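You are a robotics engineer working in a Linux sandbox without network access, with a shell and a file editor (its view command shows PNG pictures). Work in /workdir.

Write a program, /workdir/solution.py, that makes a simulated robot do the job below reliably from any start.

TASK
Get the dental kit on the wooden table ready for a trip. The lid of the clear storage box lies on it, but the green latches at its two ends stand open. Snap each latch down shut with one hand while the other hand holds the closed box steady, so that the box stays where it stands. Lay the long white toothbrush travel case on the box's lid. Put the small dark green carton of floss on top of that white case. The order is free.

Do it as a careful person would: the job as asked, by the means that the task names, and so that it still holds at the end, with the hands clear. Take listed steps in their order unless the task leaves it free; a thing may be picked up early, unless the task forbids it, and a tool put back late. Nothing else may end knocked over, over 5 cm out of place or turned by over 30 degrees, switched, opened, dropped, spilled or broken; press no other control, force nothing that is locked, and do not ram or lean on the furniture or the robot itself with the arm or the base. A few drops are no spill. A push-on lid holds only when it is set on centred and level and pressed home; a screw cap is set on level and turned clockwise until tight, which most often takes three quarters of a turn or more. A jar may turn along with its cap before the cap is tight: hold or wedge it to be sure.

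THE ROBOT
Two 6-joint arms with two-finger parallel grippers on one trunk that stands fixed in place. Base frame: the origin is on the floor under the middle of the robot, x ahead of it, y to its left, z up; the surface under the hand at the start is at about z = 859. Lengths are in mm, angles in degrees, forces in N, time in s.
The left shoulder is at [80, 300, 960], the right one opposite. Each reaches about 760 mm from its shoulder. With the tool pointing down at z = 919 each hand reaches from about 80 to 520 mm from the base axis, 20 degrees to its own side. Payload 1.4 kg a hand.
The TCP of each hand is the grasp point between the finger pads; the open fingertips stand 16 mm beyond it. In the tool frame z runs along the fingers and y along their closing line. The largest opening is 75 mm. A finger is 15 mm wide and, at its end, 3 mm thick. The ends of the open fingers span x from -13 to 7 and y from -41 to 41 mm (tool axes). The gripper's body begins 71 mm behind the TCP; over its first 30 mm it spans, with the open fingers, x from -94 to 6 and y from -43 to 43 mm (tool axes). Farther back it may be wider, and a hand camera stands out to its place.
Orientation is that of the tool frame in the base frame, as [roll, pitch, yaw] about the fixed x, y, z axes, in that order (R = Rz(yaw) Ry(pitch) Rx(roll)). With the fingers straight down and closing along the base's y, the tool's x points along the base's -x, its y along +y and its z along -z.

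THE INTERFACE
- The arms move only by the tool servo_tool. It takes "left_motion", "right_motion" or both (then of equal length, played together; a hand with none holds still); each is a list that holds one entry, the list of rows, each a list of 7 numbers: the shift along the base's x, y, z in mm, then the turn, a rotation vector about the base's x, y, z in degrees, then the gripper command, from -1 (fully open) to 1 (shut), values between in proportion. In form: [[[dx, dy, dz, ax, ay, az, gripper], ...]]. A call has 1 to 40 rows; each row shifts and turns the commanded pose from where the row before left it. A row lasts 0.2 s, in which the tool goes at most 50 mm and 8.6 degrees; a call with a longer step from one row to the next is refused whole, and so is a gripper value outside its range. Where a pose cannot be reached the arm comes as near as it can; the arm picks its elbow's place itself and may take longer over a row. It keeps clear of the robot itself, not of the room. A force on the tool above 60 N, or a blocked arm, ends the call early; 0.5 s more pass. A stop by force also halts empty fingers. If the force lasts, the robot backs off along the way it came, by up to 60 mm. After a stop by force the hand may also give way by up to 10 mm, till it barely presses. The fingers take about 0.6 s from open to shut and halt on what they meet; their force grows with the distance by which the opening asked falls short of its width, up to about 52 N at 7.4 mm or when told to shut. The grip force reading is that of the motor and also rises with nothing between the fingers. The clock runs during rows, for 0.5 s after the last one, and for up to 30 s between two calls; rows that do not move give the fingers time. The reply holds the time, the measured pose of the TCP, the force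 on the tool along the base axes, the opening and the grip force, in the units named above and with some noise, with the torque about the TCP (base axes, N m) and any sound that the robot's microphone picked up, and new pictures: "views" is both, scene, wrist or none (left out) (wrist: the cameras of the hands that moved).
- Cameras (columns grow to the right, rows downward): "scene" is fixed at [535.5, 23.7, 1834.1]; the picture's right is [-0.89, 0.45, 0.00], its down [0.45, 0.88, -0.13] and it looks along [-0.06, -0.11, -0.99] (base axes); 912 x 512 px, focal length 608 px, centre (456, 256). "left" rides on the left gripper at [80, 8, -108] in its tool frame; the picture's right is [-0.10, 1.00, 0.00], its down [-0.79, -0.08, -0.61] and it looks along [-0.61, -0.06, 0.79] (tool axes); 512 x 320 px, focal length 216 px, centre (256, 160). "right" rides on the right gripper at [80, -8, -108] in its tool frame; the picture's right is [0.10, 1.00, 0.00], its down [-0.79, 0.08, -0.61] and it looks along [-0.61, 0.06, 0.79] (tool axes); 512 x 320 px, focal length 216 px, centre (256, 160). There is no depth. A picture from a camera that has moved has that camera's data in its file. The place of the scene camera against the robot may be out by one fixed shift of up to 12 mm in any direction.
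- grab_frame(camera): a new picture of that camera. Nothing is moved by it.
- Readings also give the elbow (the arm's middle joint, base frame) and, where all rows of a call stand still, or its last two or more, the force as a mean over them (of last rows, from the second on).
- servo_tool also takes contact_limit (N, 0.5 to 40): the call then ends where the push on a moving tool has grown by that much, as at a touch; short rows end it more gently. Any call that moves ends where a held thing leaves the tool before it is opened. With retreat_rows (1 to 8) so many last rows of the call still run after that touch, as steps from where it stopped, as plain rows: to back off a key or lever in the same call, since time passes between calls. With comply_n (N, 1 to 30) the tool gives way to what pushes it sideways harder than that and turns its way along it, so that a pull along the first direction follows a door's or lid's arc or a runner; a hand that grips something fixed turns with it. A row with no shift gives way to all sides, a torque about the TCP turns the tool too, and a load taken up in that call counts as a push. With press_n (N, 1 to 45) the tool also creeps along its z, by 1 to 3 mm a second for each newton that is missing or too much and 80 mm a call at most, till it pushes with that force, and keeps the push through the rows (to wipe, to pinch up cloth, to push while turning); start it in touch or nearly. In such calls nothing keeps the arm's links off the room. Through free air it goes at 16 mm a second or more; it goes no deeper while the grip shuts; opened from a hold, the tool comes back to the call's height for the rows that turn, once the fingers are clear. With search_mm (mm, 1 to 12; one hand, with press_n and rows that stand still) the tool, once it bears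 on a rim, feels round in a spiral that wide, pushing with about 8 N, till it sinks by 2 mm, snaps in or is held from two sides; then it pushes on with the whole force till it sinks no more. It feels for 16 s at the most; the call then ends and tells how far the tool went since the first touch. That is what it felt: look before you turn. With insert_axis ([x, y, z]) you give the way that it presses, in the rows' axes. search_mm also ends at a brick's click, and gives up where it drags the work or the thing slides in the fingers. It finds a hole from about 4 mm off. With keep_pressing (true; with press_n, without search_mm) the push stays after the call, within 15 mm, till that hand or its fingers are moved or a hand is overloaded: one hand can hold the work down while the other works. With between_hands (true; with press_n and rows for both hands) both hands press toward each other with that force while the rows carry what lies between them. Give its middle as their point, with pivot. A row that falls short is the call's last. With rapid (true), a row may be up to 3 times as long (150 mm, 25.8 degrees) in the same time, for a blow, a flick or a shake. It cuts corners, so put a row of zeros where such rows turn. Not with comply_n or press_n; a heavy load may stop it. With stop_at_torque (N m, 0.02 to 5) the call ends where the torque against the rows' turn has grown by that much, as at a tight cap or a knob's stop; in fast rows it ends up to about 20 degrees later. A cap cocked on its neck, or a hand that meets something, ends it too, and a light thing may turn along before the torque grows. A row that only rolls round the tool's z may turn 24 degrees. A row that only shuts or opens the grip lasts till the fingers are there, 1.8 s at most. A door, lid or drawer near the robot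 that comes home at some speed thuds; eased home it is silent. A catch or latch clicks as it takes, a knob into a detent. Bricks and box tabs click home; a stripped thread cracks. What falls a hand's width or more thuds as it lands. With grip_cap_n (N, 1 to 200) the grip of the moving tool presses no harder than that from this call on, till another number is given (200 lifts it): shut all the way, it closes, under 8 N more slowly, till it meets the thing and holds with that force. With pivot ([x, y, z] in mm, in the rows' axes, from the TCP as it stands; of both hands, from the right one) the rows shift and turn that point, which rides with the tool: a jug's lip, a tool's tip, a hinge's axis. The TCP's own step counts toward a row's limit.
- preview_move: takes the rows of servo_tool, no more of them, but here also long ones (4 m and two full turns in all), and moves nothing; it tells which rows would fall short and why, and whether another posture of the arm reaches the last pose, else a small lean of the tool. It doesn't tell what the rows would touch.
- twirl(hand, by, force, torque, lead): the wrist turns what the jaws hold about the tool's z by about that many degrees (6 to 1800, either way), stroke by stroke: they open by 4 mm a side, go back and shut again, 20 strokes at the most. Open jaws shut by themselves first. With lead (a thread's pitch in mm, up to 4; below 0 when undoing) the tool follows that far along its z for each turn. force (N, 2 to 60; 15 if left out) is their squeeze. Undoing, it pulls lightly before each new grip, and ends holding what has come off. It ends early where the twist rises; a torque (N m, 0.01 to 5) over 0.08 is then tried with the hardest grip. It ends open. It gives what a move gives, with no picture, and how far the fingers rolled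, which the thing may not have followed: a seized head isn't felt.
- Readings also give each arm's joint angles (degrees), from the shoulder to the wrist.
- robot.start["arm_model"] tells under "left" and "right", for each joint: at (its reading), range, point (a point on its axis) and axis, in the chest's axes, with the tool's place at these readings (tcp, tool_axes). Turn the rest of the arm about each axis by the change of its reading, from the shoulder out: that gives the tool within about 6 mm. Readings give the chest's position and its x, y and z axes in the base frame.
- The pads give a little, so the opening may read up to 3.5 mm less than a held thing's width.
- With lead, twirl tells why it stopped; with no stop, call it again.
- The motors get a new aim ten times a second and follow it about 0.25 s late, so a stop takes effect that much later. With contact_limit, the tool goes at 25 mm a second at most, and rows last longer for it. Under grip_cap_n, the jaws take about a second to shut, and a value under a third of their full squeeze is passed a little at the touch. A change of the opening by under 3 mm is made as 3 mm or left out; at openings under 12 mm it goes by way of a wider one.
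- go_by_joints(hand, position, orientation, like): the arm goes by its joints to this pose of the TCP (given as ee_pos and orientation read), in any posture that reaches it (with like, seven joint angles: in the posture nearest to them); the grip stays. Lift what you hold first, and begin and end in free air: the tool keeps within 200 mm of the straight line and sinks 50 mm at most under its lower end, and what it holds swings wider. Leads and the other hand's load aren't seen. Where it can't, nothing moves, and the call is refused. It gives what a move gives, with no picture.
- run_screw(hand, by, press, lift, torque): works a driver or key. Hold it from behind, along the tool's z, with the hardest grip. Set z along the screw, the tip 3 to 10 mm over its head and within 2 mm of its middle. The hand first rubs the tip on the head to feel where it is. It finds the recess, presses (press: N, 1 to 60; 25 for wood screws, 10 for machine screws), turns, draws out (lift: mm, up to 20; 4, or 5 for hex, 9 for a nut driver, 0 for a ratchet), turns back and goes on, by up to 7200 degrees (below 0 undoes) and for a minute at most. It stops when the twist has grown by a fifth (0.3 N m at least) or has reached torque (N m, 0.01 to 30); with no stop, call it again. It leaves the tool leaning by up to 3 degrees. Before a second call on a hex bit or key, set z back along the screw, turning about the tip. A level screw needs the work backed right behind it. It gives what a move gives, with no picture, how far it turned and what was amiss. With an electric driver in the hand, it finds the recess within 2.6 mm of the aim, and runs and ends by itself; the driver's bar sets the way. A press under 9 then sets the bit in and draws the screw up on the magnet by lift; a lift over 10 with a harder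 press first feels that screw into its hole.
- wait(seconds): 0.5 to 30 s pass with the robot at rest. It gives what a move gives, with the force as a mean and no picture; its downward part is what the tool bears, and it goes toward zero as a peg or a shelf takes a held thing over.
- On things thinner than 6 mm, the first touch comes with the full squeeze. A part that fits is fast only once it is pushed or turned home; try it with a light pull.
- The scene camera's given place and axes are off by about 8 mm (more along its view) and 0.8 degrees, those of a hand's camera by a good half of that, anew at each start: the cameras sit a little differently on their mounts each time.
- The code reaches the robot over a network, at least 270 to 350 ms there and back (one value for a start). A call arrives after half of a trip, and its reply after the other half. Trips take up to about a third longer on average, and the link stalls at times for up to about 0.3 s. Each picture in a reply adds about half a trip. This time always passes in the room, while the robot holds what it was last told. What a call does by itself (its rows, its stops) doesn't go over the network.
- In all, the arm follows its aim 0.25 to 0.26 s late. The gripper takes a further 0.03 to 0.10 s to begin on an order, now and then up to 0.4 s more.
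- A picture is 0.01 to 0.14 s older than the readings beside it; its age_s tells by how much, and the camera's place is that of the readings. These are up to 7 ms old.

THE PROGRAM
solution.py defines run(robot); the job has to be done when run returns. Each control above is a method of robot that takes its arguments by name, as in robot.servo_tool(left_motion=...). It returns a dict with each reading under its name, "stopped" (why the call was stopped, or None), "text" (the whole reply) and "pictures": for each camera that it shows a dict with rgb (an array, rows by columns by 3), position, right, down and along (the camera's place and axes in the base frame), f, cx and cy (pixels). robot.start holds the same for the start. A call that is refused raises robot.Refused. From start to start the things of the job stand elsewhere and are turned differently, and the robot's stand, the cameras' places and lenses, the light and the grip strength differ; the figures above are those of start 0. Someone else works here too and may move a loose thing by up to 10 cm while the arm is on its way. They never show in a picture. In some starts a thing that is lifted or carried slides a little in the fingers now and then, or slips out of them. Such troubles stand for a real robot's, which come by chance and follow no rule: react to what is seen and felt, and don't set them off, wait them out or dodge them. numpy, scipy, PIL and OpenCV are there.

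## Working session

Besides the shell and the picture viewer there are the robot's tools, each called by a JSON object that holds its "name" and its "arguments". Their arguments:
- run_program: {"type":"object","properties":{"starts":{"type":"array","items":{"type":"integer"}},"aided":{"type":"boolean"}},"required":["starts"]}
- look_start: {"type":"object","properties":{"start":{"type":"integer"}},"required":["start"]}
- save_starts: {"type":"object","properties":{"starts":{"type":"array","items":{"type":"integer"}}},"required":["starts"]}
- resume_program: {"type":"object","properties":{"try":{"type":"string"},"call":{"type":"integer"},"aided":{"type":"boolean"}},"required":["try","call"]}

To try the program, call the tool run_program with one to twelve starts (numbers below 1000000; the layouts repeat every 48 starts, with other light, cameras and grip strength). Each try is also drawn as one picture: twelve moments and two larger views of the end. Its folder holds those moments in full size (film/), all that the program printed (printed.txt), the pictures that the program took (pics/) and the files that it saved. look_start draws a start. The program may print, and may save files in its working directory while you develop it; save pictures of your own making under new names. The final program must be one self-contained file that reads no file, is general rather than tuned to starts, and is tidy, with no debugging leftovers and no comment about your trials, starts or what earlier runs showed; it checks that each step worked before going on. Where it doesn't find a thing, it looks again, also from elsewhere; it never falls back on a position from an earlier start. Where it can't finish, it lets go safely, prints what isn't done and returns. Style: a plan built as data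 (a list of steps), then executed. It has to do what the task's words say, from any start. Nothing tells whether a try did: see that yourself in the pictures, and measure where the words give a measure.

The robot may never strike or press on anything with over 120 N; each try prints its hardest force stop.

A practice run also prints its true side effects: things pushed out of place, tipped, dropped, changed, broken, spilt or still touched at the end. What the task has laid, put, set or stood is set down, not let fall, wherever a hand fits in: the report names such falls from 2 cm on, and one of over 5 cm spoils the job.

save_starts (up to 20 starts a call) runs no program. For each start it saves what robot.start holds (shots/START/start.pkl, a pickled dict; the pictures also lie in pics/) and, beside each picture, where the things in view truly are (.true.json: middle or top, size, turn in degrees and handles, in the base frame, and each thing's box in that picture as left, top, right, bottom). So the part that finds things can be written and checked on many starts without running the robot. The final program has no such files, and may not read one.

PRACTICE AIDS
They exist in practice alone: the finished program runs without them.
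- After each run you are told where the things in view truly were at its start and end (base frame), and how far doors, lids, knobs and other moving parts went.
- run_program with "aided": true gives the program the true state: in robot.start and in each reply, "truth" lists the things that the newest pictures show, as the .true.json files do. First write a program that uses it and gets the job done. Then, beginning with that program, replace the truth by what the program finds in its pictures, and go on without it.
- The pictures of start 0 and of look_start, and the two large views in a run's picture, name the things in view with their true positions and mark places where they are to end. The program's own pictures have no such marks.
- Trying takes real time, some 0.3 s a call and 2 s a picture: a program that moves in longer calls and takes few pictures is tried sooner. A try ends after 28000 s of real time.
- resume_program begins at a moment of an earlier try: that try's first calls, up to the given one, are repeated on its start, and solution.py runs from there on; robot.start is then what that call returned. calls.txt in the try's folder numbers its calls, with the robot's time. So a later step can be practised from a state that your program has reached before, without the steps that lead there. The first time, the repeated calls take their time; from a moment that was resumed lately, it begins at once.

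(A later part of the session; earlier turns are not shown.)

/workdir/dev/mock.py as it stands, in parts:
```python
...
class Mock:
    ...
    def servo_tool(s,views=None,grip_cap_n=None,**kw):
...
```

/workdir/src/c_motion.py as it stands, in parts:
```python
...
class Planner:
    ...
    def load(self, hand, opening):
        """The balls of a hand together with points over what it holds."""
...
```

{"name": "resume_program", "arguments": {"try": "040_start120", "call": 2}}

```text
start 120: the program ran to its end; ended at 949 s after 720 calls; force stops 0; side effects: none; picture: runs/047_start120/film.png
truly, at the start (base frame, mm): clear storage box middle [515.0, -81.0, 890.0], turned 178.0 degrees; clear box front latch middle [526.0, 60.0, 937.0], turned to 90.0 degrees (shut 0.0, open 90.0); clear box back latch middle [515.0, -223.0, 937.0], turned to 90.0 degrees (shut 0.0, open 90.0); toothbrush travel case middle [579.0, -279.0, 872.0], turned 106.0 degrees; clear box lid middle [515.0, -81.0, 931.0], turned 178.0 degrees; mint floss pack middle [473.0, 134.0, 865.0], turned -150.0 degrees; throat lozenges pack middle [538.0, 152.0, 875.0], turned -174.0 degrees; floss picks box middle [514.0, -121.0, 874.0], turned 178.0 degrees; toothbrush middle [545.0, -94.0, 898.0], turned 178.0 degrees; cotton scarf middle [612.0, 471.0, 856.0], its own corners [[334.0, 699.0, 856.0], [389.0, 206.0, 858.0], [887.0, 248.0, 856.0], [832.0, 741.0, 856.0]], 100% lying open; whitening strips box middle [503.0, -10.0, 874.0], turned 178.0 degrees; guest towel middle [715.0, -573.0, 856.0], its own corners [[444.0, -442.0, 856.0], [466.0, -732.0, 859.0], [967.0, -697.0, 856.0], [945.0, -406.0, 857.0]], 100% lying open; battery tester button middle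 [819.0, -274.0, 875.0], slid to -0.0 (shut 0.0, open 2.0); battery tester middle [835.0, -260.0, 866.0], turned -92.0 degrees; rechargeable battery middle [795.0, -111.0, 866.0], turned -80.0 degrees
truly, at the end (base frame, mm): clear storage box middle [515.0, -81.0, 890.0], turned 178.0 degrees; clear box front latch middle [526.0, 60.0, 937.0], turned to 90.0 degrees (shut 0.0, open 90.0); clear box back latch middle [515.0, -223.0, 937.0], turned to 90.0 degrees (shut 0.0, open 90.0); toothbrush travel case middle [579.0, -279.0, 872.0], turned 106.0 degrees; clear box lid middle [515.0, -81.0, 931.0], turned 178.0 degrees; mint floss pack middle [473.0, 134.0, 865.0], turned -150.0 degrees; throat lozenges pack middle [538.0, 152.0, 875.0], turned -174.0 degrees; floss picks box middle [514.0, -121.0, 874.0], turned 178.0 degrees; toothbrush middle [545.0, -94.0, 898.0], turned 178.0 degrees; cotton scarf middle [612.0, 471.0, 856.0], its own corners [[334.0, 699.0, 856.0], [389.0, 206.0, 858.0], [887.0, 248.0, 856.0], [832.0, 741.0, 856.0]], 100% lying open; whitening strips box middle [503.0, -10.0, 874.0], turned 178.0 degrees; battery tester button middle [819.0, -274.0, 875.0], slid to -0.0 (shut 0.0, open 2.0); guest towel middle [715.0, -573.0, 856.0], its own corners [[444.0, -442.0, 856.0], [466.0, -732.0, 859.0], [967.0, -697.0, 856.0], [945.0, -406.0, 857.0]], 100% lying open
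truly, parts that move: clear box front latch turns from 0 (shut) to 90 (open) degrees: 90 at the start, 90 to 90 on the way, 90 at the end; clear box back latch turns from 0 (shut) to 90 (open) degrees: 90 at the start, 90 to 90 on the way, 90 at the end; battery tester button slides from 0 (shut) to 2 (open) mm: -0 at the start, -0 to -0 on the way, -0 at the end
.0/0>30.0 35.1>30.0/0>30.0 35.1>30.0/0>30.0 35.1>30.0/0>30.0 35.1>30.0/0>30.0
cap200 5.5 35.1>30.0/0>30.0 35.1>30.0/0>30.0 35.1>30.0/0>30.0 35.1>30.0/0>30.0 35.1>30.0/0>30.0 35.1>30.0/0>30.0 35.1>30.0/0>30.0 35.1>30.0/0>30.0 35.1>30.0/0>30.0 35.1>30.0/0>30.0 35.1>30.0/0>30.0 35.1>30.0/0>30.0 35.1>30.0/0>30.0 35.1>30.0/0>30.0 35.1>30.0/0>30.0 35.1>30.0/0>30.0 35.1>30.0/0>30.0 35.1>30.0/0>30.0 35.1>30.0/0>30.0 35.1>30.0/0>30.0 35.1>30.0/0>30.0 35.1>30.0/0>30.0 35.1>30.0/0>30.0 35.1>30.0/0>30.0 35.1>30.0/0>30.0 35.1>30.0/0>30.0 35.1>30.0/0>30.0 35.1>30.0/0>30.0 35.1>30.0/0>30.0 35.1>30.0/0>30.0 35.1>30.0/0>30.0 35.1>30.0/0>30.0 35.1>30.0/0>30.0 35.1>30.0/0>30.0 35.1>30.0/0>30.0 35.1>30.0/0>30.0 35.1>30.0/0>30.0 35.1>30.0/0>30.0 35.1>30.0/0>30.0 35.1>30.0/0>30.0
plain3.2 33.0>30.0/0>30.0 33.0>30.0/0>30.0 33.0>30.0/0>30.0 33.0>30.0/0>30.0 33.0>30.0/0>30.0 33.0>30.0/0>30.0 33.0>30.0/0>30.0 33.0>30.0/0>30.0 33.0>30.0/0>30.0 33.0>30.0/0>30.0 33.0>30.0/0>30.0 33.0>30.0/0>30.0 33.0>30.0/0>30.0 33.0>30.0/0>30.0 33.0>30.0/0>30.0 33.0>30.0/0>30.0 33.0>30.0/0>30.0 33.0>30.0/0>30.0 33.0>30.0/0>30.0 33.0>30.0/0>30.0 33.0>30.0/0>30.0 33.0>30.0/0>30.0 33.0>30.0/0>30.0 33.0>30.0/0>30.0 33.0>30.0/0>30.0 33.0>30.0/0>30.0 33.0>30.0/0>30.0 33.0>30.0/0>30.0 33.0>30.0/0>30.0 33.0>30.0/0>30.0 33.0>30.0/0>30.0 33.0>30.0/0>30.0 33.0>30.0/0>30.0 33.0>30.0/0>30.0 33.0>30.0/0>30.0 33.0>30.0/0>30.0 33.0>30.0/0>30.0 33.0>30.0/0>30.0 33.0>30.0/0>30.0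 33.0>30.0/0>30.0
plain2 31.9>29.0/0>29.0 31.9>29.0/0>29.0 31.9>29.0/0>29.0 31.9>29.0/0>29.0 31.9>29.0/0>29.0 31.9>29.0/0>29.0 31.9>29.0/0>29.0 31.9>29.0/0>29.0 31.9>29.0/0>29.0 31.9>29.0/0>29.0
plain1 31.1>31.1/0>31.1 31.1>31.1/0>31.1 31.1>31.1/0>31.1 31.1>31.1/0>31.1 31.1>31.1/0>31.1 31.1>31.1/0>31.1 31.1>31.1/0>31.1 31.1>31.1/0>31.1 31.1>31.1/0>31.1 31.1>31.1/0>31.1
plain20 50.0>30.0/0>30.0 50.0>30.0/0>30.0 50.0>30.0/0>30.0 50.0>30.0/0>30.0 50.0>30.0/0>30.0 50.0>30.0/0>30.0 50.0>30.0/0>30.0 50.0>30.0/0>30.0 50.0>30.0/0>30.0 50.0>30.0/0>30.0 50.0>30.0/0>30.0 50.0>30.0/0>30.0 50.0>30.0/0>30.0 50.0>30.0/0>30.0 50.0>30.0/0>30.0 50.0>30.0/0>30.0 50.0>30.0/0>30.0 50.0>30.0/0>30.0 50.0>30.0/0>30.0 50.0>30.0/0>30.0 50.0>30.0/0>30.0 50.0>30.0/0>30.0 50.0>30.0/0>30.0 50.0>30.0/0>30.0 50.0>30.0/0>30.0 50.0>30.0/0>30.0 50.0>30.0/0>30.0 50.0>30.0/0>30.0 50.0>30.0/0>30.0 50.0>30.0/0>30.0 50.0>30.0/0>30.0 50.0>30.0/0>30.0 50.0>30.0/0>30.0 50.0>30.0/0>30.0 50.0>30.0/0>30.0 50.0>30.0/0>30.0 50.0>30.0/0>30.0 50.0>30.0/0>30.0 50.0>30.0/0>30.0 50.0>30.0/0>30.0
```

```bash
cd /workdir && cat > solution.py <<'E'
import numpy as np
def run(robot):
    def raw(w,n=4,**k): return robot.servo_tool(left_motion=[[[0,0,0,0,0,0,1-w/37.5]]*n],**k)
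    raw(50,grip_cap_n=200); raw(36)
    for ask,step,n in ((28.5,3.1,50),(28.0,3.1,30),(28.5,5.5,30),(28,5.5,30)):
        print('\n',ask,step)
        for i in range(n):
            raw(ask+step); r=raw(ask)
            print('%.1f/%.0f%s'%(r['left_gripper_width'],r['left_grasp_force'],'S' if r['stopped'] else ''),end=' ')
            if 'crack' in r['text']: print('CRACK'); return
E
```

```text
(no output)
```

{"name": "resume_program", "arguments": {"try": "040_start120", "call": 98}}

```text
start 120: the program ran to its end; ended at 742 s after 282 calls; force stops 0; side effects: none; picture: runs/048_start120/film.png
truly, at the start (base frame, mm): clear storage box middle [515.0, -81.0, 890.0], turned 178.0 degrees; clear box front latch middle [526.0, 60.0, 937.0], turned to 90.0 degrees (shut 0.0, open 90.0); clear box back latch middle [515.0, -223.0, 937.0], turned to 90.0 degrees (shut 0.0, open 90.0); toothbrush travel case middle [579.0, -279.0, 872.0], turned 106.0 degrees; clear box lid middle [515.0, -81.0, 931.0], turned 178.0 degrees; mint floss pack middle [473.0, 134.0, 865.0], turned -150.0 degrees; throat lozenges pack middle [538.0, 152.0, 875.0], turned -174.0 degrees; floss picks box middle [514.0, -121.0, 874.0], turned 178.0 degrees; toothbrush middle [545.0, -94.0, 898.0], turned 178.0 degrees; cotton scarf middle [612.0, 471.0, 856.0], its own corners [[334.0, 699.0, 856.0], [389.0, 206.0, 858.0], [887.0, 248.0, 856.0], [832.0, 741.0, 856.0]], 100% lying open; whitening strips box middle [503.0, -10.0, 874.0], turned 178.0 degrees; guest towel middle [715.0, -573.0, 856.0], its own corners [[444.0, -442.0, 856.0], [466.0, -732.0, 859.0], [967.0, -697.0, 856.0], [945.0, -406.0, 857.0]], 100% lying open; battery tester button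 middle [819.0, -274.0, 875.0], slid to -0.0 (shut 0.0, open 2.0); battery tester middle [835.0, -260.0, 866.0], turned -92.0 degrees; rechargeable battery middle [795.0, -111.0, 866.0], turned -80.0 degrees
truly, at the end (base frame, mm): clear storage box middle [516.0, -80.0, 890.0], turned 177.0 degrees; clear box front latch middle [527.0, 53.0, 919.0], turned to -0.0 degrees (shut 0.0, open 90.0); clear box back latch middle [515.0, -213.0, 919.0], turned to -0.0 degrees (shut 0.0, open 90.0); toothbrush travel case middle [512.0, -72.0, 953.0], turned 174.0 degrees; clear box lid middle [516.0, -80.0, 931.0], turned 177.0 degrees; mint floss pack middle [476.0, 133.0, 865.0], turned -151.0 degrees; throat lozenges pack middle [538.0, 152.0, 875.0], turned -174.0 degrees; whitening strips box middle [504.0, -9.0, 874.0], turned 177.0 degrees; toothbrush middle [546.0, -93.0, 898.0], turned 177.0 degrees; floss picks box middle [515.0, -120.0, 874.0], turned 177.0 degrees; rechargeable battery middle [780.0, 43.0, 866.0], turned -88.0 degrees; rechargeable battery middle [783.0, 12.0, 866.0], turned -84.0 degrees; rechargeable battery middle [786.0, -19.0, 866.0], turned -80.0 degrees; battery dish middle [787.0, -35.0, 864.0], turned -84.0 degrees; rechargeable battery middle [789.0, -50.0, 866.0], turned -88.0 degrees; cotton scarf middle [612.0, 471.0, 856.0], its own corners [[334.0, 699.0, 856.0], [389.0, 206.0, 858.0], [887.0, 248.0, 856.0], [832.0, 741.0, 856.0]], 100% lying open
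truly, parts that move: clear box front latch turns from 0 (shut) to 90 (open) degrees: 90 at the start, -0 to 90 on the way, -0 at the end; clear box back latch turns from 0 (shut) to 90 (open) degrees: 90 at the start, -0 to 90 on the way, -0 at the end; battery tester button slides from 0 (shut) to 2 (open) mm: -0 at the start, -0 to -0 on the way, -0 at the end

 28.5 3.1
29.4/6 29.4/6 29.4/6 29.4/6 29.4/6 29.4/6 29.4/6 29.4/6 29.4/6 29.4/6 29.4/6 29.6/5 29.6/6 29.6/6 29.6/6 29.6/6 29.6/6 29.6/7 29.8/6 29.8/6 29.8/7 29.8/6 29.8/6 29.8/6 29.8/5 29.8/6 29.8/6 29.8/6 29.8/6 29.8/6 29.8/6 29.8/6 29.8/6 29.8/6 29.8/6 29.8/6 29.8/6 29.8/6 29.8/6 29.8/6 29.8/6 29.8/6 29.8/6 29.8/6 29.8/6 29.8/6 29.8/6 29.8/6 29.8/6 29.8/6 
 28.0 3.1
27.9/2S 28.1/1 28.1/1 28.3/0 28.3/0 28.3/0 28.3/0 28.6/0 26.7/13 27.9/2 28.1/1 28.1/1 28.3/0 28.3/0 28.3/0 28.3/0 28.3/0 28.3/0 28.3/0 28.3/0 28.3/0 28.3/0 28.3/0 28.3/0 28.6/0 28.6/0 28.6/0 28.6/0 28.6/0 28.6/0 
 28.5 5.5
28.6/0 28.6/0 28.6/0 28.6/0 28.6/0 28.6/0 28.6/0 28.6/0 28.6/0 28.6/0 28.6/0 28.6/0 28.6/0 28.6/0 28.6/0 28.6/0 28.6/0 28.6/0 28.6/0 28.6/0 28.6/0 28.6/0 28.6/0 28.6/0 28.6/0 28.6/0 28.6/0 28.6/0 28.6/0 28.6/0 
 28 5.5
28.6/0 28.6/0 28.6/0 28.6/0 28.6/0 28.6/0 28.6/0 28.6/0 28.6/0 28.6/0 28.6/0 28.6/0 28.6/0 28.6/0 28.6/0 28.6/0 28.6/0 28.6/0 28.6/0 28.6/0 28.6/0 28.6/0 28.6/0 28.6/0 28.6/0 28.6/0 28.6/0 28.6/0 28.6/0 28.6/0
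```

```bash
cd /workdir && grep -n -B2 -A2 "fingers 0 4[0-9]\|fingers 0 5[0-9]" runs/040_start120/log.txt | cut -c1-120; cat > solution.py <<'E'
import numpy as np
def run(robot):
    s=[1]
    def raw(w,n=4,move=0,**k):
        s[0]*=-1
        return robot.servo_tool(right_motion=[[[0,0,move*s[0],0,0,0,1-w/37.5]]*n],**k)
    f=lambda r:'%.1f/%.0f%s'%(r['right_gripper_width'],r['right_grasp_force'],'S' if r['stopped'] else '')
    r=raw(0,grip_cap_n=5); W=r['right_gripper_width']+0.4; print(W)
    raw(60,grip_cap_n=200)
    for n,step in ((1,6),(2,6),(4,6),(1,3.3),(4,3.3)):
        print('\nrows',n,'step',step)
        for d in np.arange(0.5,4.6,0.25):
            raw(66,1); raw(W-d+step,1); r=raw(W-d,n); r2=raw(W-d,3,0.1)
            print('%.2f:%s,%.0f'%(d,f(r),r2['right_grasp_force']),end=' ')
E
```

```text
57-   go right #67 err [ 0.4 -1.3  0.2] F [-1.7  0.6 -1.3]
58-   20 observe #68 right [['case']] [ 1.4 -0.   0.2] fi 96/87/0 bo 100/90/1 te 80/65/1 ca 89/77/2 ca 78/76/0 
59:   fingers 0 50.8 15.6
60-   width 50.8 #69
61-   go right #70 err [-1.7 -0.9 -2.6] F [ 3.7  1.2 -0.1]
```

{"name": "resume_program", "arguments": {"try": "040_start120", "call": 68}}

```text
start 120: the program ran to its end; ended at 664 s after 342 calls; force stops 0; side effects: case top is still touched; picture: runs/049_start120/film.png
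truly, at the start (base frame, mm): clear storage box middle [515.0, -81.0, 890.0], turned 178.0 degrees; clear box front latch middle [526.0, 60.0, 937.0], turned to 90.0 degrees (shut 0.0, open 90.0); clear box back latch middle [515.0, -223.0, 937.0], turned to 90.0 degrees (shut 0.0, open 90.0); toothbrush travel case middle [579.0, -279.0, 872.0], turned 106.0 degrees; clear box lid middle [515.0, -81.0, 931.0], turned 178.0 degrees; mint floss pack middle [473.0, 134.0, 865.0], turned -150.0 degrees; throat lozenges pack middle [538.0, 152.0, 875.0], turned -174.0 degrees; floss picks box middle [514.0, -121.0, 874.0], turned 178.0 degrees; toothbrush middle [545.0, -94.0, 898.0], turned 178.0 degrees; cotton scarf middle [612.0, 471.0, 856.0], its own corners [[334.0, 699.0, 856.0], [389.0, 206.0, 858.0], [887.0, 248.0, 856.0], [832.0, 741.0, 856.0]], 100% lying open; whitening strips box middle [503.0, -10.0, 874.0], turned 178.0 degrees; guest towel middle [715.0, -573.0, 856.0], its own corners [[444.0, -442.0, 856.0], [466.0, -732.0, 859.0], [967.0, -697.0, 856.0], [945.0, -406.0, 857.0]], 100% lying open; battery tester button middle [819.0, -274.0, 875.0], slid to -0.0 (shut 0.0, open 2.0); battery tester middle [835.0, -260.0, 866.0], turned -92.0 degrees; rechargeable battery middle [795.0, -111.0, 866.0], turned -80.0 degrees
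truly, at the end (base frame, mm): clear storage box middle [516.0, -80.0, 890.0], turned 177.0 degrees; clear box front latch middle [527.0, 53.0, 919.0], turned to -0.0 degrees (shut 0.0, open 90.0); clear box back latch middle [515.0, -213.0, 919.0], turned to -0.0 degrees (shut 0.0, open 90.0); toothbrush travel case middle [576.0, -281.0, 872.0], turned 106.0 degrees; clear box lid middle [516.0, -80.0, 931.0], turned 177.0 degrees; mint floss pack middle [473.0, 134.0, 865.0], turned -150.0 degrees; floss picks box middle [515.0, -120.0, 874.0], turned 177.0 degrees; toothbrush middle [546.0, -93.0, 898.0], turned 177.0 degrees; battery tester button middle [819.0, -274.0, 875.0], slid to -0.0 (shut 0.0, open 2.0); battery tester middle [835.0, -260.0, 866.0], turned -92.0 degrees; whitening strips box middle [504.0, -9.0, 874.0], turned 177.0 degrees; rechargeable battery middle [795.0, -111.0, 866.0], turned -80.0 degrees; rechargeable battery middle [792.0, -80.0, 866.0], turned -84.0 degrees; rechargeable battery middle [789.0, -50.0, 866.0], turned -88.0 degrees; guest towel middle [715.0, -573.0, 856.0], its own corners [[444.0, -442.0, 856.0], [466.0, -732.0, 859.0], [967.0, -697.0, 856.0], [945.0, -406.0, 857.0]], 100% lying open; battery dish middle [787.0, -35.0, 864.0], turned -84.0 degrees
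truly, parts that move: clear box front latch turns from 0 (shut) to 90 (open) degrees: 90 at the start, -0 to 90 on the way, -0 at the end; clear box back latch turns from 0 (shut) to 90 (open) degrees: 90 at the start, -0 to 90 on the way, -0 at the end; battery tester button slides from 0 (shut) to 2 (open) mm: -0 at the start, -0 to -0 on the way, -0 at the end
51.6

rows 1 step 6
0.50:51.7/1,2 0.75:51.2/4,4 1.00:51.0/6,6 1.25:51.0/6,6 1.50:51.0/6,6 1.75:51.0/5,7 2.00:50.8/10,10 2.25:50.8/12,12 2.50:50.8/12,12 2.75:50.8/12,12 3.00:50.8/12,12 3.25:50.6/17,17 3.50:50.6/18,18 3.75:50.6/18,18 4.00:50.6/24,24 4.25:50.6/24,24 4.50:50.6/24,24 
rows 2 step 6
0.50:51.2/3,4 0.75:50.6/14,14 1.00:51.2/2,3 1.25:51.0/5,5 1.50:51.0/5,5 1.75:51.0/6,5 2.00:50.8/7,8 2.25:50.6/11,11 2.50:50.6/11,12 2.75:50.6/12,12 3.00:50.6/13,12 3.25:50.6/12,12 3.50:50.6/18,17 3.75:50.6/18,18 4.00:50.6/18,18 4.25:50.4/23,24 4.50:50.4/24,24 
rows 4 step 6
0.50:51.4/0,0 0.75:51.0/3,3 1.00:50.6/15,15 1.25:50.4/58S,58 1.50:50.4/58,59 1.75:50.6/6,8 2.00:50.8/6,6 2.25:50.6/12,12 2.50:50.6/12,12 2.75:50.6/12,12 3.00:50.6/12,12 3.25:50.6/12,12 3.50:50.4/17,17 3.75:50.4/18,18 4.00:50.4/18,18 4.25:50.4/18,18 4.50:50.4/25,24 
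rows 1 step 3.3
0.50:51.2/0,0 0.75:51.2/0,0 1.00:50.8/3,3 1.25:50.6/4,4 1.50:50.2/60S,60 1.75:50.2/60,60 2.00:50.4/7,7 2.25:50.4/6,7 2.50:50.4/6,6 2.75:50.4/12,11 3.00:50.2/12,12 3.25:50.4/12,12 3.50:50.2/18,18 3.75:50.2/18,18 4.00:50.2/18,18 4.25:50.2/20,21 4.50:50.2/21,21 
rows 4 step 3.3
0.50:51.2/0,0 0.75:51.2/0,0 1.00:50.6/2,3 1.25:50.2/14,14 1.50:50.6/3,2 1.75:50.4/5,5 2.00:50.4/6,6 2.25:50.4/6,6 2.50:50.4/7,7 2.75:50.2/11,11 3.00:50.2/12,12 3.25:50.2/12,12 3.50:50.2/18,18 3.75:50.2/18,18 4.00:50.2/18,18 4.25:50.2/21,21 4.50:50.2/22,21
```

```bash
cd /workdir && cat > solution.py <<'E'
import numpy as np
def run(robot):
    def raw(w,n=4,**k): return robot.servo_tool(left_motion=[[[0,0,0,0,0,0,1-w/37.5]]*n],**k)
    o=robot.start['left_gripper_width']
    for cap,rows,n in ((8,4,40),(8,1,30),(7,1,30),(4,1,30)):
        print('\n',cap,rows)
        for i in range(n):
            t=raw(o+3-(i*0.7)%6,1,grip_cap_n=cap)['t']; r=raw(0,rows,grip_cap_n=cap)
            print('%.1f/%.0f/%.1f%s'%(r['left_gripper_width'],r['left_grasp_force'],r['t']-t,'S' if r['stopped'] else ''),end=' ')
            if 'crack' in r['text']: print('CRACK'); return
E
cd dev; cat > t61.py <<'E'
import pickle,sys,glob,numpy as np
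out=[]
for f in sorted(glob.glob('../runs/0[0-3]*/dbg.pkl')):
    try: D,MV,*S=pickle.load(open(f,'rb'))
    except Exception as e: continue
    for i,(n,kw,r) in enumerate(MV):
        if 5<kw.get('grip_cap_n',200)<12:
            h='left' if 'left_motion' in kw else 'right'
            if kw[h+'_motion'][0][-1][6]<0.99: continue
            p=MV[i-1][2]; sz=np.array(D[-1]['truth'].get('mint floss pack',{}).get('size',[0,0,0]))[:2]; w=r[h+'_gripper_width']
            out.append('%s:%g %+.1f/%.0f/%.1f%s'%(f.split('/')[2].replace('_start',':'),kw['grip_cap_n'],(w-sz)[abs(w-sz).argmin()],r[h+'_grasp_force'],r['t']-p['t'],' CRACK' if 'crack' in r['text'] else ''))
print(len(out),'; '.join(out))
E
python3 t61.py
```

```text
50 009:1:9 -0.3/12/3.8; 009:1:9 -0.2/6/3.6; 014:11:9 -1.3/11/3.7; 014:13:9 -0.2/7/3.6; 014:9:9 -0.8/12/3.5; 016:1:9 -0.1/8/3.6; 016:11:9 -1.3/10/3.7; 016:13:9 -0.2/6/3.6; 016:20:9 -0.6/10/3.6; 016:26:9 +0.2/7/3.7; 016:9:9 -0.8/12/3.6; 017:11:9 -0.6/6/3.7; 017:15:9 -0.8/7/3.7; 017:20:9 -0.6/9/3.8; 017:35:9 -0.4/14/3.8; 017:74:9 -0.3/8/3.7; 018:15:9 -0.2/10/3.6; 018:2:9 -1.4/6/3.8; 018:21:9 -0.4/9/3.6; 018:22:9 -0.5/6/3.5; 018:3:9 -1.1/11/3.9; 018:33:9 -0.7/6/3.5; 018:6:9 -1.0/12/3.7; 018:8:9 -0.6/6/3.7; 021:52:9 -1.4/12/3.6; 021:53:9 -0.6/9/3.7; 021:55:9 -1.6/10/3.7; 021:58:9 -0.6/7/3.6; 021:60:9 -0.9/10/4.0; 021:62:9 -0.3/8/3.9; 021:64:9 -0.9/13/3.7; 021:65:9 -0.2/8/3.8; 021:66:9 -1.2/11/3.7; 021:67:9 +0.0/10/3.9; 021:67:9 +0.0/6/4.0; 021:71:9 -0.8/8/3.7; 021:72:9 -0.1/9/3.8; 022:48:9 -0.7/8/3.8; 022:49:9 -1.1/12/3.8; 022:57:9 -0.5/9/3.7; 022:57:9 -10.8/13/3.9; 022:59:9 -0.6/9/4.0; 022:61:9 -1.2/9/3.8; 022:68:9 -1.2/12/4.1; 022:73:9 -6.0/7/4.0 CRACK; 022:75:9 -1.1/9/3.7; 022:76:9 -0.8/10/3.9; 022:77:9 -0.2/9/3.5; 022:78:9 -0.6/6/3.7; 022:79:9 -0.5/6/3.9
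```

{"name": "resume_program", "arguments": {"try": "040_start120", "call": 98}}

```text
start 120: the program ran to its end; ended at 334 s after 34 calls; force stops 0; side effects: green pack broken; green pack is still touched; picture: runs/050_start120/film.png
truly, at the start (base frame, mm): clear storage box middle [515.0, -81.0, 890.0], turned 178.0 degrees; clear box front latch middle [526.0, 60.0, 937.0], turned to 90.0 degrees (shut 0.0, open 90.0); clear box back latch middle [515.0, -223.0, 937.0], turned to 90.0 degrees (shut 0.0, open 90.0); toothbrush travel case middle [579.0, -279.0, 872.0], turned 106.0 degrees; clear box lid middle [515.0, -81.0, 931.0], turned 178.0 degrees; mint floss pack middle [473.0, 134.0, 865.0], turned -150.0 degrees; throat lozenges pack middle [538.0, 152.0, 875.0], turned -174.0 degrees; floss picks box middle [514.0, -121.0, 874.0], turned 178.0 degrees; toothbrush middle [545.0, -94.0, 898.0], turned 178.0 degrees; cotton scarf middle [612.0, 471.0, 856.0], its own corners [[334.0, 699.0, 856.0], [389.0, 206.0, 858.0], [887.0, 248.0, 856.0], [832.0, 741.0, 856.0]], 100% lying open; whitening strips box middle [503.0, -10.0, 874.0], turned 178.0 degrees; guest towel middle [715.0, -573.0, 856.0], its own corners [[444.0, -442.0, 856.0], [466.0, -732.0, 859.0], [967.0, -697.0, 856.0], [945.0, -406.0, 857.0]], 100% lying open; battery tester button middle [819.0, -274.0, 875.0], slid to -0.0 (shut 0.0, open 2.0); battery tester middle [835.0, -260.0, 866.0], turned -92.0 degrees; rechargeable battery middle [795.0, -111.0, 866.0], turned -80.0 degrees
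truly, at the end (base frame, mm): clear storage box middle [516.0, -80.0, 890.0], turned 177.0 degrees; clear box front latch middle [527.0, 53.0, 919.0], turned to -0.0 degrees (shut 0.0, open 90.0); clear box back latch middle [515.0, -213.0, 919.0], turned to -0.0 degrees (shut 0.0, open 90.0); toothbrush travel case middle [512.0, -72.0, 953.0], turned 174.0 degrees; clear box lid middle [516.0, -80.0, 931.0], turned 177.0 degrees; mint floss pack middle [476.0, 132.0, 865.0], turned -150.0 degrees; throat lozenges pack middle [538.0, 152.0, 875.0], turned -174.0 degrees; whitening strips box middle [504.0, -9.0, 874.0], turned 177.0 degrees; toothbrush middle [546.0, -93.0, 898.0], turned 177.0 degrees; floss picks box middle [515.0, -120.0, 874.0], turned 177.0 degrees; rechargeable battery middle [780.0, 43.0, 866.0], turned -88.0 degrees; rechargeable battery middle [783.0, 12.0, 866.0], turned -84.0 degrees; rechargeable battery middle [786.0, -19.0, 866.0], turned -80.0 degrees; battery dish middle [787.0, -35.0, 864.0], turned -84.0 degrees; rechargeable battery middle [789.0, -50.0, 866.0], turned -88.0 degrees; cotton scarf middle [612.0, 471.0, 856.0], its own corners [[334.0, 699.0, 856.0], [389.0, 206.0, 858.0], [887.0, 248.0, 856.0], [832.0, 741.0, 856.0]], 100% lying open
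truly, parts that move: clear box front latch turns from 0 (shut) to 90 (open) degrees: 90 at the start, -0 to 90 on the way, -0 at the end; clear box back latch turns from 0 (shut) to 90 (open) degrees: 90 at the start, -0 to 90 on the way, -0 at the end; battery tester button slides from 0 (shut) to 2 (open) mm: -0 at the start, -0 to -0 on the way, -0 at the end

 8 4
29.0/9/3.4 29.0/10/3.4 28.3/11/3.5 27.9/12/3.7 27.9/10/3.5 28.1/7/3.4 27.9/10/3.2 27.7/12/3.2 27.9/8/3.2 28.1/6/3.5 27.9/9/3.4 27.9/10/3.6 27.7/12/3.4 27.9/8/3.3 27.9/11/3.3 27.7/10/3.2 25.2/6/3.6 CRACK
```

```bash
cd /workdir && cat > solution.py <<'E'
import numpy as np, pickle
def run(robot):
    s=[1]; rng=np.random.default_rng(1); L=[]
    def raw(w,n=1,move=0,**k):
        if move: s[0]*=-1
        r=robot.servo_tool(right_motion=[[[0,0,move*s[0],0,0,0,1-w/37.5]]*n],**k)
        return w,r['right_gripper_width'],r['right_grasp_force'],r['t'],r['stopped']
    W=raw(0,4,grip_cap_n=20)[1]+0.6
    raw(70,grip_cap_n=200)
    for i in range(330):
        kind=i%3; d=rng.uniform(0,4)
        a=raw(W+rng.uniform(12,22)); b=raw(W-d,(1,1,4)[kind],(0.3,0,0)[kind]); c=raw(W-d,3,0.1)
        L.append((kind,a,b,c))
        if 8<c[2]<25: W=0.7*W+0.3*(c[1]+0.5)
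    pickle.dump(L,open('g.pkl','wb'))
E
```

```text
(no output)
```

{"name": "resume_program", "arguments": {"try": "040_start120", "call": 68}}

```text
start 120: the program ran to its end; ended at 1587 s after 992 calls; force stops 0; side effects: case top is still touched; picture: runs/051_start120/film.png
truly, at the start (base frame, mm): clear storage box middle [515.0, -81.0, 890.0], turned 178.0 degrees; clear box front latch middle [526.0, 60.0, 937.0], turned to 90.0 degrees (shut 0.0, open 90.0); clear box back latch middle [515.0, -223.0, 937.0], turned to 90.0 degrees (shut 0.0, open 90.0); toothbrush travel case middle [579.0, -279.0, 872.0], turned 106.0 degrees; clear box lid middle [515.0, -81.0, 931.0], turned 178.0 degrees; mint floss pack middle [473.0, 134.0, 865.0], turned -150.0 degrees; throat lozenges pack middle [538.0, 152.0, 875.0], turned -174.0 degrees; floss picks box middle [514.0, -121.0, 874.0], turned 178.0 degrees; toothbrush middle [545.0, -94.0, 898.0], turned 178.0 degrees; cotton scarf middle [612.0, 471.0, 856.0], its own corners [[334.0, 699.0, 856.0], [389.0, 206.0, 858.0], [887.0, 248.0, 856.0], [832.0, 741.0, 856.0]], 100% lying open; whitening strips box middle [503.0, -10.0, 874.0], turned 178.0 degrees; guest towel middle [715.0, -573.0, 856.0], its own corners [[444.0, -442.0, 856.0], [466.0, -732.0, 859.0], [967.0, -697.0, 856.0], [945.0, -406.0, 857.0]], 100% lying open; battery tester button middle [819.0, -274.0, 875.0], slid to -0.0 (shut 0.0, open 2.0); battery tester middle [835.0, -260.0, 866.0], turned -92.0 degrees; rechargeable battery middle [795.0, -111.0, 866.0], turned -80.0 degrees
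truly, at the end (base frame, mm): clear storage box middle [516.0, -80.0, 890.0], turned 177.0 degrees; clear box front latch middle [527.0, 53.0, 919.0], turned to -0.0 degrees (shut 0.0, open 90.0); clear box back latch middle [515.0, -213.0, 919.0], turned to -0.0 degrees (shut 0.0, open 90.0); toothbrush travel case middle [581.0, -285.0, 872.0], turned 105.0 degrees; clear box lid middle [516.0, -80.0, 931.0], turned 177.0 degrees; mint floss pack middle [473.0, 134.0, 865.0], turned -150.0 degrees; floss picks box middle [515.0, -120.0, 874.0], turned 177.0 degrees; toothbrush middle [546.0, -93.0, 898.0], turned 177.0 degrees; battery tester button middle [819.0, -274.0, 875.0], slid to -0.0 (shut 0.0, open 2.0); battery tester middle [835.0, -260.0, 866.0], turned -92.0 degrees; rechargeable battery middle [795.0, -111.0, 866.0], turned -80.0 degrees; whitening strips box middle [504.0, -9.0, 874.0], turned 177.0 degrees; rechargeable battery middle [792.0, -80.0, 866.0], turned -84.0 degrees; guest towel middle [715.0, -573.0, 856.0], its own corners [[444.0, -442.0, 856.0], [466.0, -732.0, 859.0], [967.0, -697.0, 856.0], [945.0, -406.0, 857.0]], 100% lying open; rechargeable battery middle [789.0, -50.0, 866.0], turned -88.0 degrees; battery dish middle [787.0, -35.0, 864.0], turned -84.0 degrees
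truly, parts that move: clear box front latch turns from 0 (shut) to 90 (open) degrees: 90 at the start, -0 to 90 on the way, -0 at the end; clear box back latch turns from 0 (shut) to 90 (open) degrees: 90 at the start, -0 to 90 on the way, -0 at the end; battery tester button slides from 0 (shut) to 2 (open) mm: -0 at the start, -0 to -0 on the way, -0 at the end
```

```bash
cd /workdir/dev && cat > t62.py <<'E'
import pickle,sys,glob,numpy as np
L=pickle.load(open(sorted(glob.glob('../runs/*/g.pkl'))[-1],'rb'))
for kind in range(3):
    print('kind',kind); S=[]
    for i,(k,a,b,c) in enumerate(L):
        if k!=kind: continue
        sh=b[1]-b[0]; S.append((sh,b[2],b[3]-a[3]))
        if abs(b[2]-7*max(sh,0))>6.5 or abs(c[2]-b[2])>3 or b[4] or c[4] or a[4] or abs(a[1]-a[0])>0.8:
            print(' ',i,'open %+.1f short %.1f F %.0f,%.0f dt %.1f'%(a[1]-a[0],sh,b[2],c[2],b[3]-a[3]),[x and x[11:60] for x in(a[4],b[4],c[4])])
    S=np.array(S); print('  n',np.histogram(S[:,0],np.arange(-1,4.1,.5))[0],'dt',np.percentile(S[:,2],[0,10,50,90,95,100]).round(1))
E
python3 t62.py
```

```text
kind 0
  9 open -0.2 short -0.0 F 58,58 dt 2.1 [None, 'row 1 (right hand): the held thing left the tool;', None]
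  33 open -0.0 short 0.1 F 58,58 dt 1.5 [None, None, 'row 1 (right hand): the held thing left the tool;']
  48 open +0.5 short -0.1 F 15,15 dt 1.5 [None, None, None]
  63 open -0.2 short -0.1 F 16,15 dt 1.5 [None, None, None]
  99 open +0.4 short -0.2 F 58,57 dt 1.5 [None, None, None]
  129 open +0.2 short 0.2 F 59,60 dt 1.2 [None, None, 'row 1 (right hand): the held thing left the tool;']
  174 open -0.0 short 0.2 F 60,60 dt 1.7 [None, 'row 1 (right hand): the held thing left the tool;', None]
  177 open -0.3 short 0.1 F 58,58 dt 1.5 [None, 'row 1 (right hand): the held thing left the tool;', None]
  192 open -0.4 short 0.2 F 58,58 dt 1.5 [None, 'row 1 (right hand): the held thing left the tool;', None]
  315 open -0.4 short 0.2 F 59,58 dt 1.6 [None, 'row 1 (right hand): the held thing left the tool;', None]
  318 open -0.5 short 0.1 F 58,58 dt 1.4 [None, 'row 1 (right hand): the held thing left the tool;', None]
  n [ 0  4 19 21 13  8 16 18 11  0] dt [1.1 1.2 1.2 1.5 1.7 2.1]
kind 1
  55 open -0.2 short 0.3 F 59,60 dt 2.0 [None, None, None]
  91 open +0.6 short 0.2 F 58,59 dt 1.3 [None, None, 'row 1 (right hand): the held thing left the tool;']
  112 open -0.4 short -0.1 F 58,57 dt 1.4 [None, None, None]
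  121 open +0.1 short -0.0 F 15,15 dt 1.4 [None, None, None]
  127 open +0.1 short -0.0 F 59,58 dt 1.5 [None, 'row 1 (right hand): the held thing left the tool;', None]
  145 open +0.3 short 0.0 F 58,58 dt 1.4 [None, 'row 1 (right hand): the held thing left the tool;', None]
  274 open -0.5 short 0.2 F 60,60 dt 1.5 [None, None, None]
  313 open -0.5 short 0.1 F 58,58 dt 1.5 [None, 'row 1 (right hand): the held thing left the tool;', None]
  n [ 0  3 17 14 17 18 16 18  7  0] dt [1.2 1.2 1.2 1.4 1.9 5.8]
kind 2
  8 open -0.3 short -0.2 F 15,15 dt 2.0 [None, None, None]
  14 open -0.2 short -0.1 F 58,58 dt 1.5 [None, 'row 3 (right hand): the held thing left the tool;', None]
  26 open +0.4 short -0.0 F 58,58 dt 1.5 [None, 'row 3 (right hand): the held thing left the tool;', None]
  56 open -0.4 short 0.3 F 59,59 dt 2.4 [None, None, None]
  77 open +0.4 short -0.1 F 58,57 dt 2.1 [None, None, None]
  170 open +0.3 short 0.2 F 59,58 dt 2.0 [None, 'row 3 (right hand): the held thing left the tool;', None]
  251 open +0.3 short -0.1 F 58,58 dt 1.7 [None, 'row 3 (right hand): the held thing left the tool;', None]
  302 open -0.0 short 0.2 F 60,60 dt 1.7 [None, 'row 4 (right hand): the held thing left the tool;', None]
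  326 open +0.3 short 0.4 F 59,59 dt 2.7 [None, None, None]
  n [ 0  6 13 13 22 18 17 13  8  0] dt [1.5 1.8 1.8 2.  2.2 6.5]
```

```bash
cd /workdir && cat > solution.py <<'E'
import numpy as np, pickle
def run(robot):
    s=[1]; rng=np.random.default_rng(1); L=[]
    def raw(w,n=1,move=0,**k):
        if move: s[0]*=-1
        r=robot.servo_tool(right_motion=[[[0,0,move*s[0]/n,0,0,0,1-w/37.5]]*n],**k)
        return w,r['right_gripper_width'],r['right_grasp_force'],r['t'],r['stopped']
    W=raw(0,4,grip_cap_n=20)[1]+0.6
    for i in range(260):
        n=1+i%4; cap=(4,1)[i//4%2]
        a=raw(W+rng.uniform(3,23),grip_cap_n=200); b=raw(0,n,0.6,grip_cap_n=cap); c=raw(0,1,0.6); d=raw(0,1)
        L.append((n,cap,a,b,c,d))
    pickle.dump(L,open('g.pkl','wb'))
E
```

```text
(no output)
```

{"name": "resume_program", "arguments": {"try": "040_start120", "call": 68}}

```text
start 120: the program ran to its end; ended at 1823 s after 1041 calls; force stops 0; side effects: case top is still touched; picture: runs/052_start120/film.png
truly, at the start (base frame, mm): clear storage box middle [515.0, -81.0, 890.0], turned 178.0 degrees; clear box front latch middle [526.0, 60.0, 937.0], turned to 90.0 degrees (shut 0.0, open 90.0); clear box back latch middle [515.0, -223.0, 937.0], turned to 90.0 degrees (shut 0.0, open 90.0); toothbrush travel case middle [579.0, -279.0, 872.0], turned 106.0 degrees; clear box lid middle [515.0, -81.0, 931.0], turned 178.0 degrees; mint floss pack middle [473.0, 134.0, 865.0], turned -150.0 degrees; throat lozenges pack middle [538.0, 152.0, 875.0], turned -174.0 degrees; floss picks box middle [514.0, -121.0, 874.0], turned 178.0 degrees; toothbrush middle [545.0, -94.0, 898.0], turned 178.0 degrees; cotton scarf middle [612.0, 471.0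, 856.0], its own corners [[334.0, 699.0, 856.0], [389.0, 206.0, 858.0], [887.0, 248.0, 856.0], [832.0, 741.0, 856.0]], 100% lying open; whitening strips box middle [503.0, -10.0, 874.0], turned 178.0 degrees; guest towel middle [715.0, -573.0, 856.0], its own corners [[444.0, -442.0, 856.0], [466.0, -732.0, 859.0], [967.0, -697.0, 856.0], [945.0, -406.0, 857.0]], 100% lying open; battery tester button middle [819.0, -274.0, 875.0], slid to -0.0 (shut 0.0, open 2.0); battery tester middle [835.0, -260.0, 866.0], turned -92.0 degrees; rechargeable battery middle [795.0, -111.0, 866.0], turned -80.0 degrees
truly, at the end (base frame, mm): clear storage box middle [516.0, -80.0, 890.0], turned 177.0 degrees; clear box front latch middle [527.0, 53.0, 919.0], turned to -0.0 degrees (shut 0.0, open 90.0); clear box back latch middle [515.0, -213.0, 919.0], turned to -0.0 degrees (shut 0.0, open 90.0); toothbrush travel case middle [574.0, -284.0, 872.0], turned 106.0 degrees; clear box lid middle [516.0, -80.0, 931.0], turned 177.0 degrees; mint floss pack middle [473.0, 134.0, 865.0], turned -150.0 degrees; floss picks box middle [515.0, -120.0, 874.0], turned 177.0 degrees; toothbrush middle [546.0, -93.0, 898.0], turned 177.0 degrees; battery tester button middle [819.0, -274.0, 875.0], slid to -0.0 (shut 0.0, open 2.0); battery tester middle [835.0, -260.0, 866.0], turned -92.0 degrees; whitening strips box middle [504.0, -9.0, 874.0], turned 177.0 degrees; rechargeable battery middle [795.0, -111.0, 866.0], turned -80.0 degrees; rechargeable battery middle [792.0, -80.0, 866.0], turned -84.0 degrees; rechargeable battery middle [789.0, -50.0, 866.0], turned -88.0 degrees; guest towel middle [715.0, -573.0, 856.0], its own corners [[444.0, -442.0, 856.0], [466.0, -732.0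, 859.0], [967.0, -697.0, 856.0], [945.0, -406.0, 857.0]], 100% lying open; battery dish middle [787.0, -35.0, 864.0], turned -84.0 degrees
truly, parts that move: clear box front latch turns from 0 (shut) to 90 (open) degrees: 90 at the start, -0 to 90 on the way, -0 at the end; clear box back latch turns from 0 (shut) to 90 (open) degrees: 90 at the start, -0 to 90 on the way, -0 at the end; battery tester button slides from 0 (shut) to 2 (open) mm: -0 at the start, -0 to -0 on the way, -0 at the end
```

```bash
cd /workdir/dev && cat > t63.py <<'E'
import pickle,sys,glob,numpy as np,cv2
L=pickle.load(open(sorted(glob.glob('../runs/*/g.pkl'))[-1],'rb'))
W=np.array([x[5][1] for x in L]); W=np.array([np.median(W[max(0,i-8):i+8]) for i in range(len(W))])
im=np.full((1000,1500,3),255,np.uint8); col=[(255,0,0),(0,160,0),(0,0,255),(0,0,0)]
def P(px,py,x,y,c): cv2.circle(im,(int(px*500+30+x),int(py*250+230-y)),3,c,-1)
for (n,cap,a,b,c,d),w in zip(L,W):
    r=2*(cap==1); gap=a[1]-w
    for k,e in enumerate((b,c,d)):
        P(k,r,gap*19,(a[1]-e[1])*9,col[n-1]); P(k,r+1,gap*19,min(e[2],25)*9,col[n-1])
    if b[4] or c[4] or d[4] or max(b[2],c[2],d[2])>11: print(n,cap,'gap %.1f'%gap,*['%.1f/%.0f/%.1f%s'%(e[1]-w,e[2],e[3]-p[3],'S' if e[4] else '') for p,e in((a,b),(b,c),(c,d))])
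for r in range(4):
    for k in range(3):
        cv2.putText(im,'cap %d call %d %s vs gap'%((4,1)[r//2],k+1,('closed','force')[r%2]),(k*500+40,r*250+18),0,0.5,(0,0,0))
        for v in range(0,26,5): cv2.line(im,(k*500+30,r*250+230-v*9),(k*500+490,r*250+230-v*9),(200,200,200)); cv2.line(im,(k*500+30+v*19,r*250+230),(k*500+30+v*19,r*250+225),(0,0,0))
cv2.imwrite('z.png',im)
E
python3 t63.py
```

```text
1 1 gap 7.0 -0.2/23/1.4 0.0/6/1.1 0.0/6/1.5
1 1 gap 7.0 -0.2/24/1.5 0.0/6/1.0 0.0/6/1.1
1 4 gap 16.4 -0.2/23/2.0 0.0/7/1.1 0.0/7/1.0
1 1 gap 20.0 -0.2/22/2.3 0.0/6/1.5 0.0/6/1.7
1 1 gap 10.9 -0.4/23/1.7 0.0/6/1.5 0.0/6/1.6
2 1 gap 11.1 -0.2/23/1.9 0.0/7/1.0 0.0/6/1.7
1 1 gap 5.0 -0.2/23/1.5 0.0/5/1.0 0.0/5/1.6
1 1 gap 14.1 -0.2/23/1.9 0.0/6/1.1 0.0/6/1.6
1 1 gap 4.8 -0.2/23/1.2 0.0/7/1.0 0.0/6/1.8
1 4 gap 18.9 -0.2/24/2.3 0.0/7/1.0 0.0/7/1.0
```

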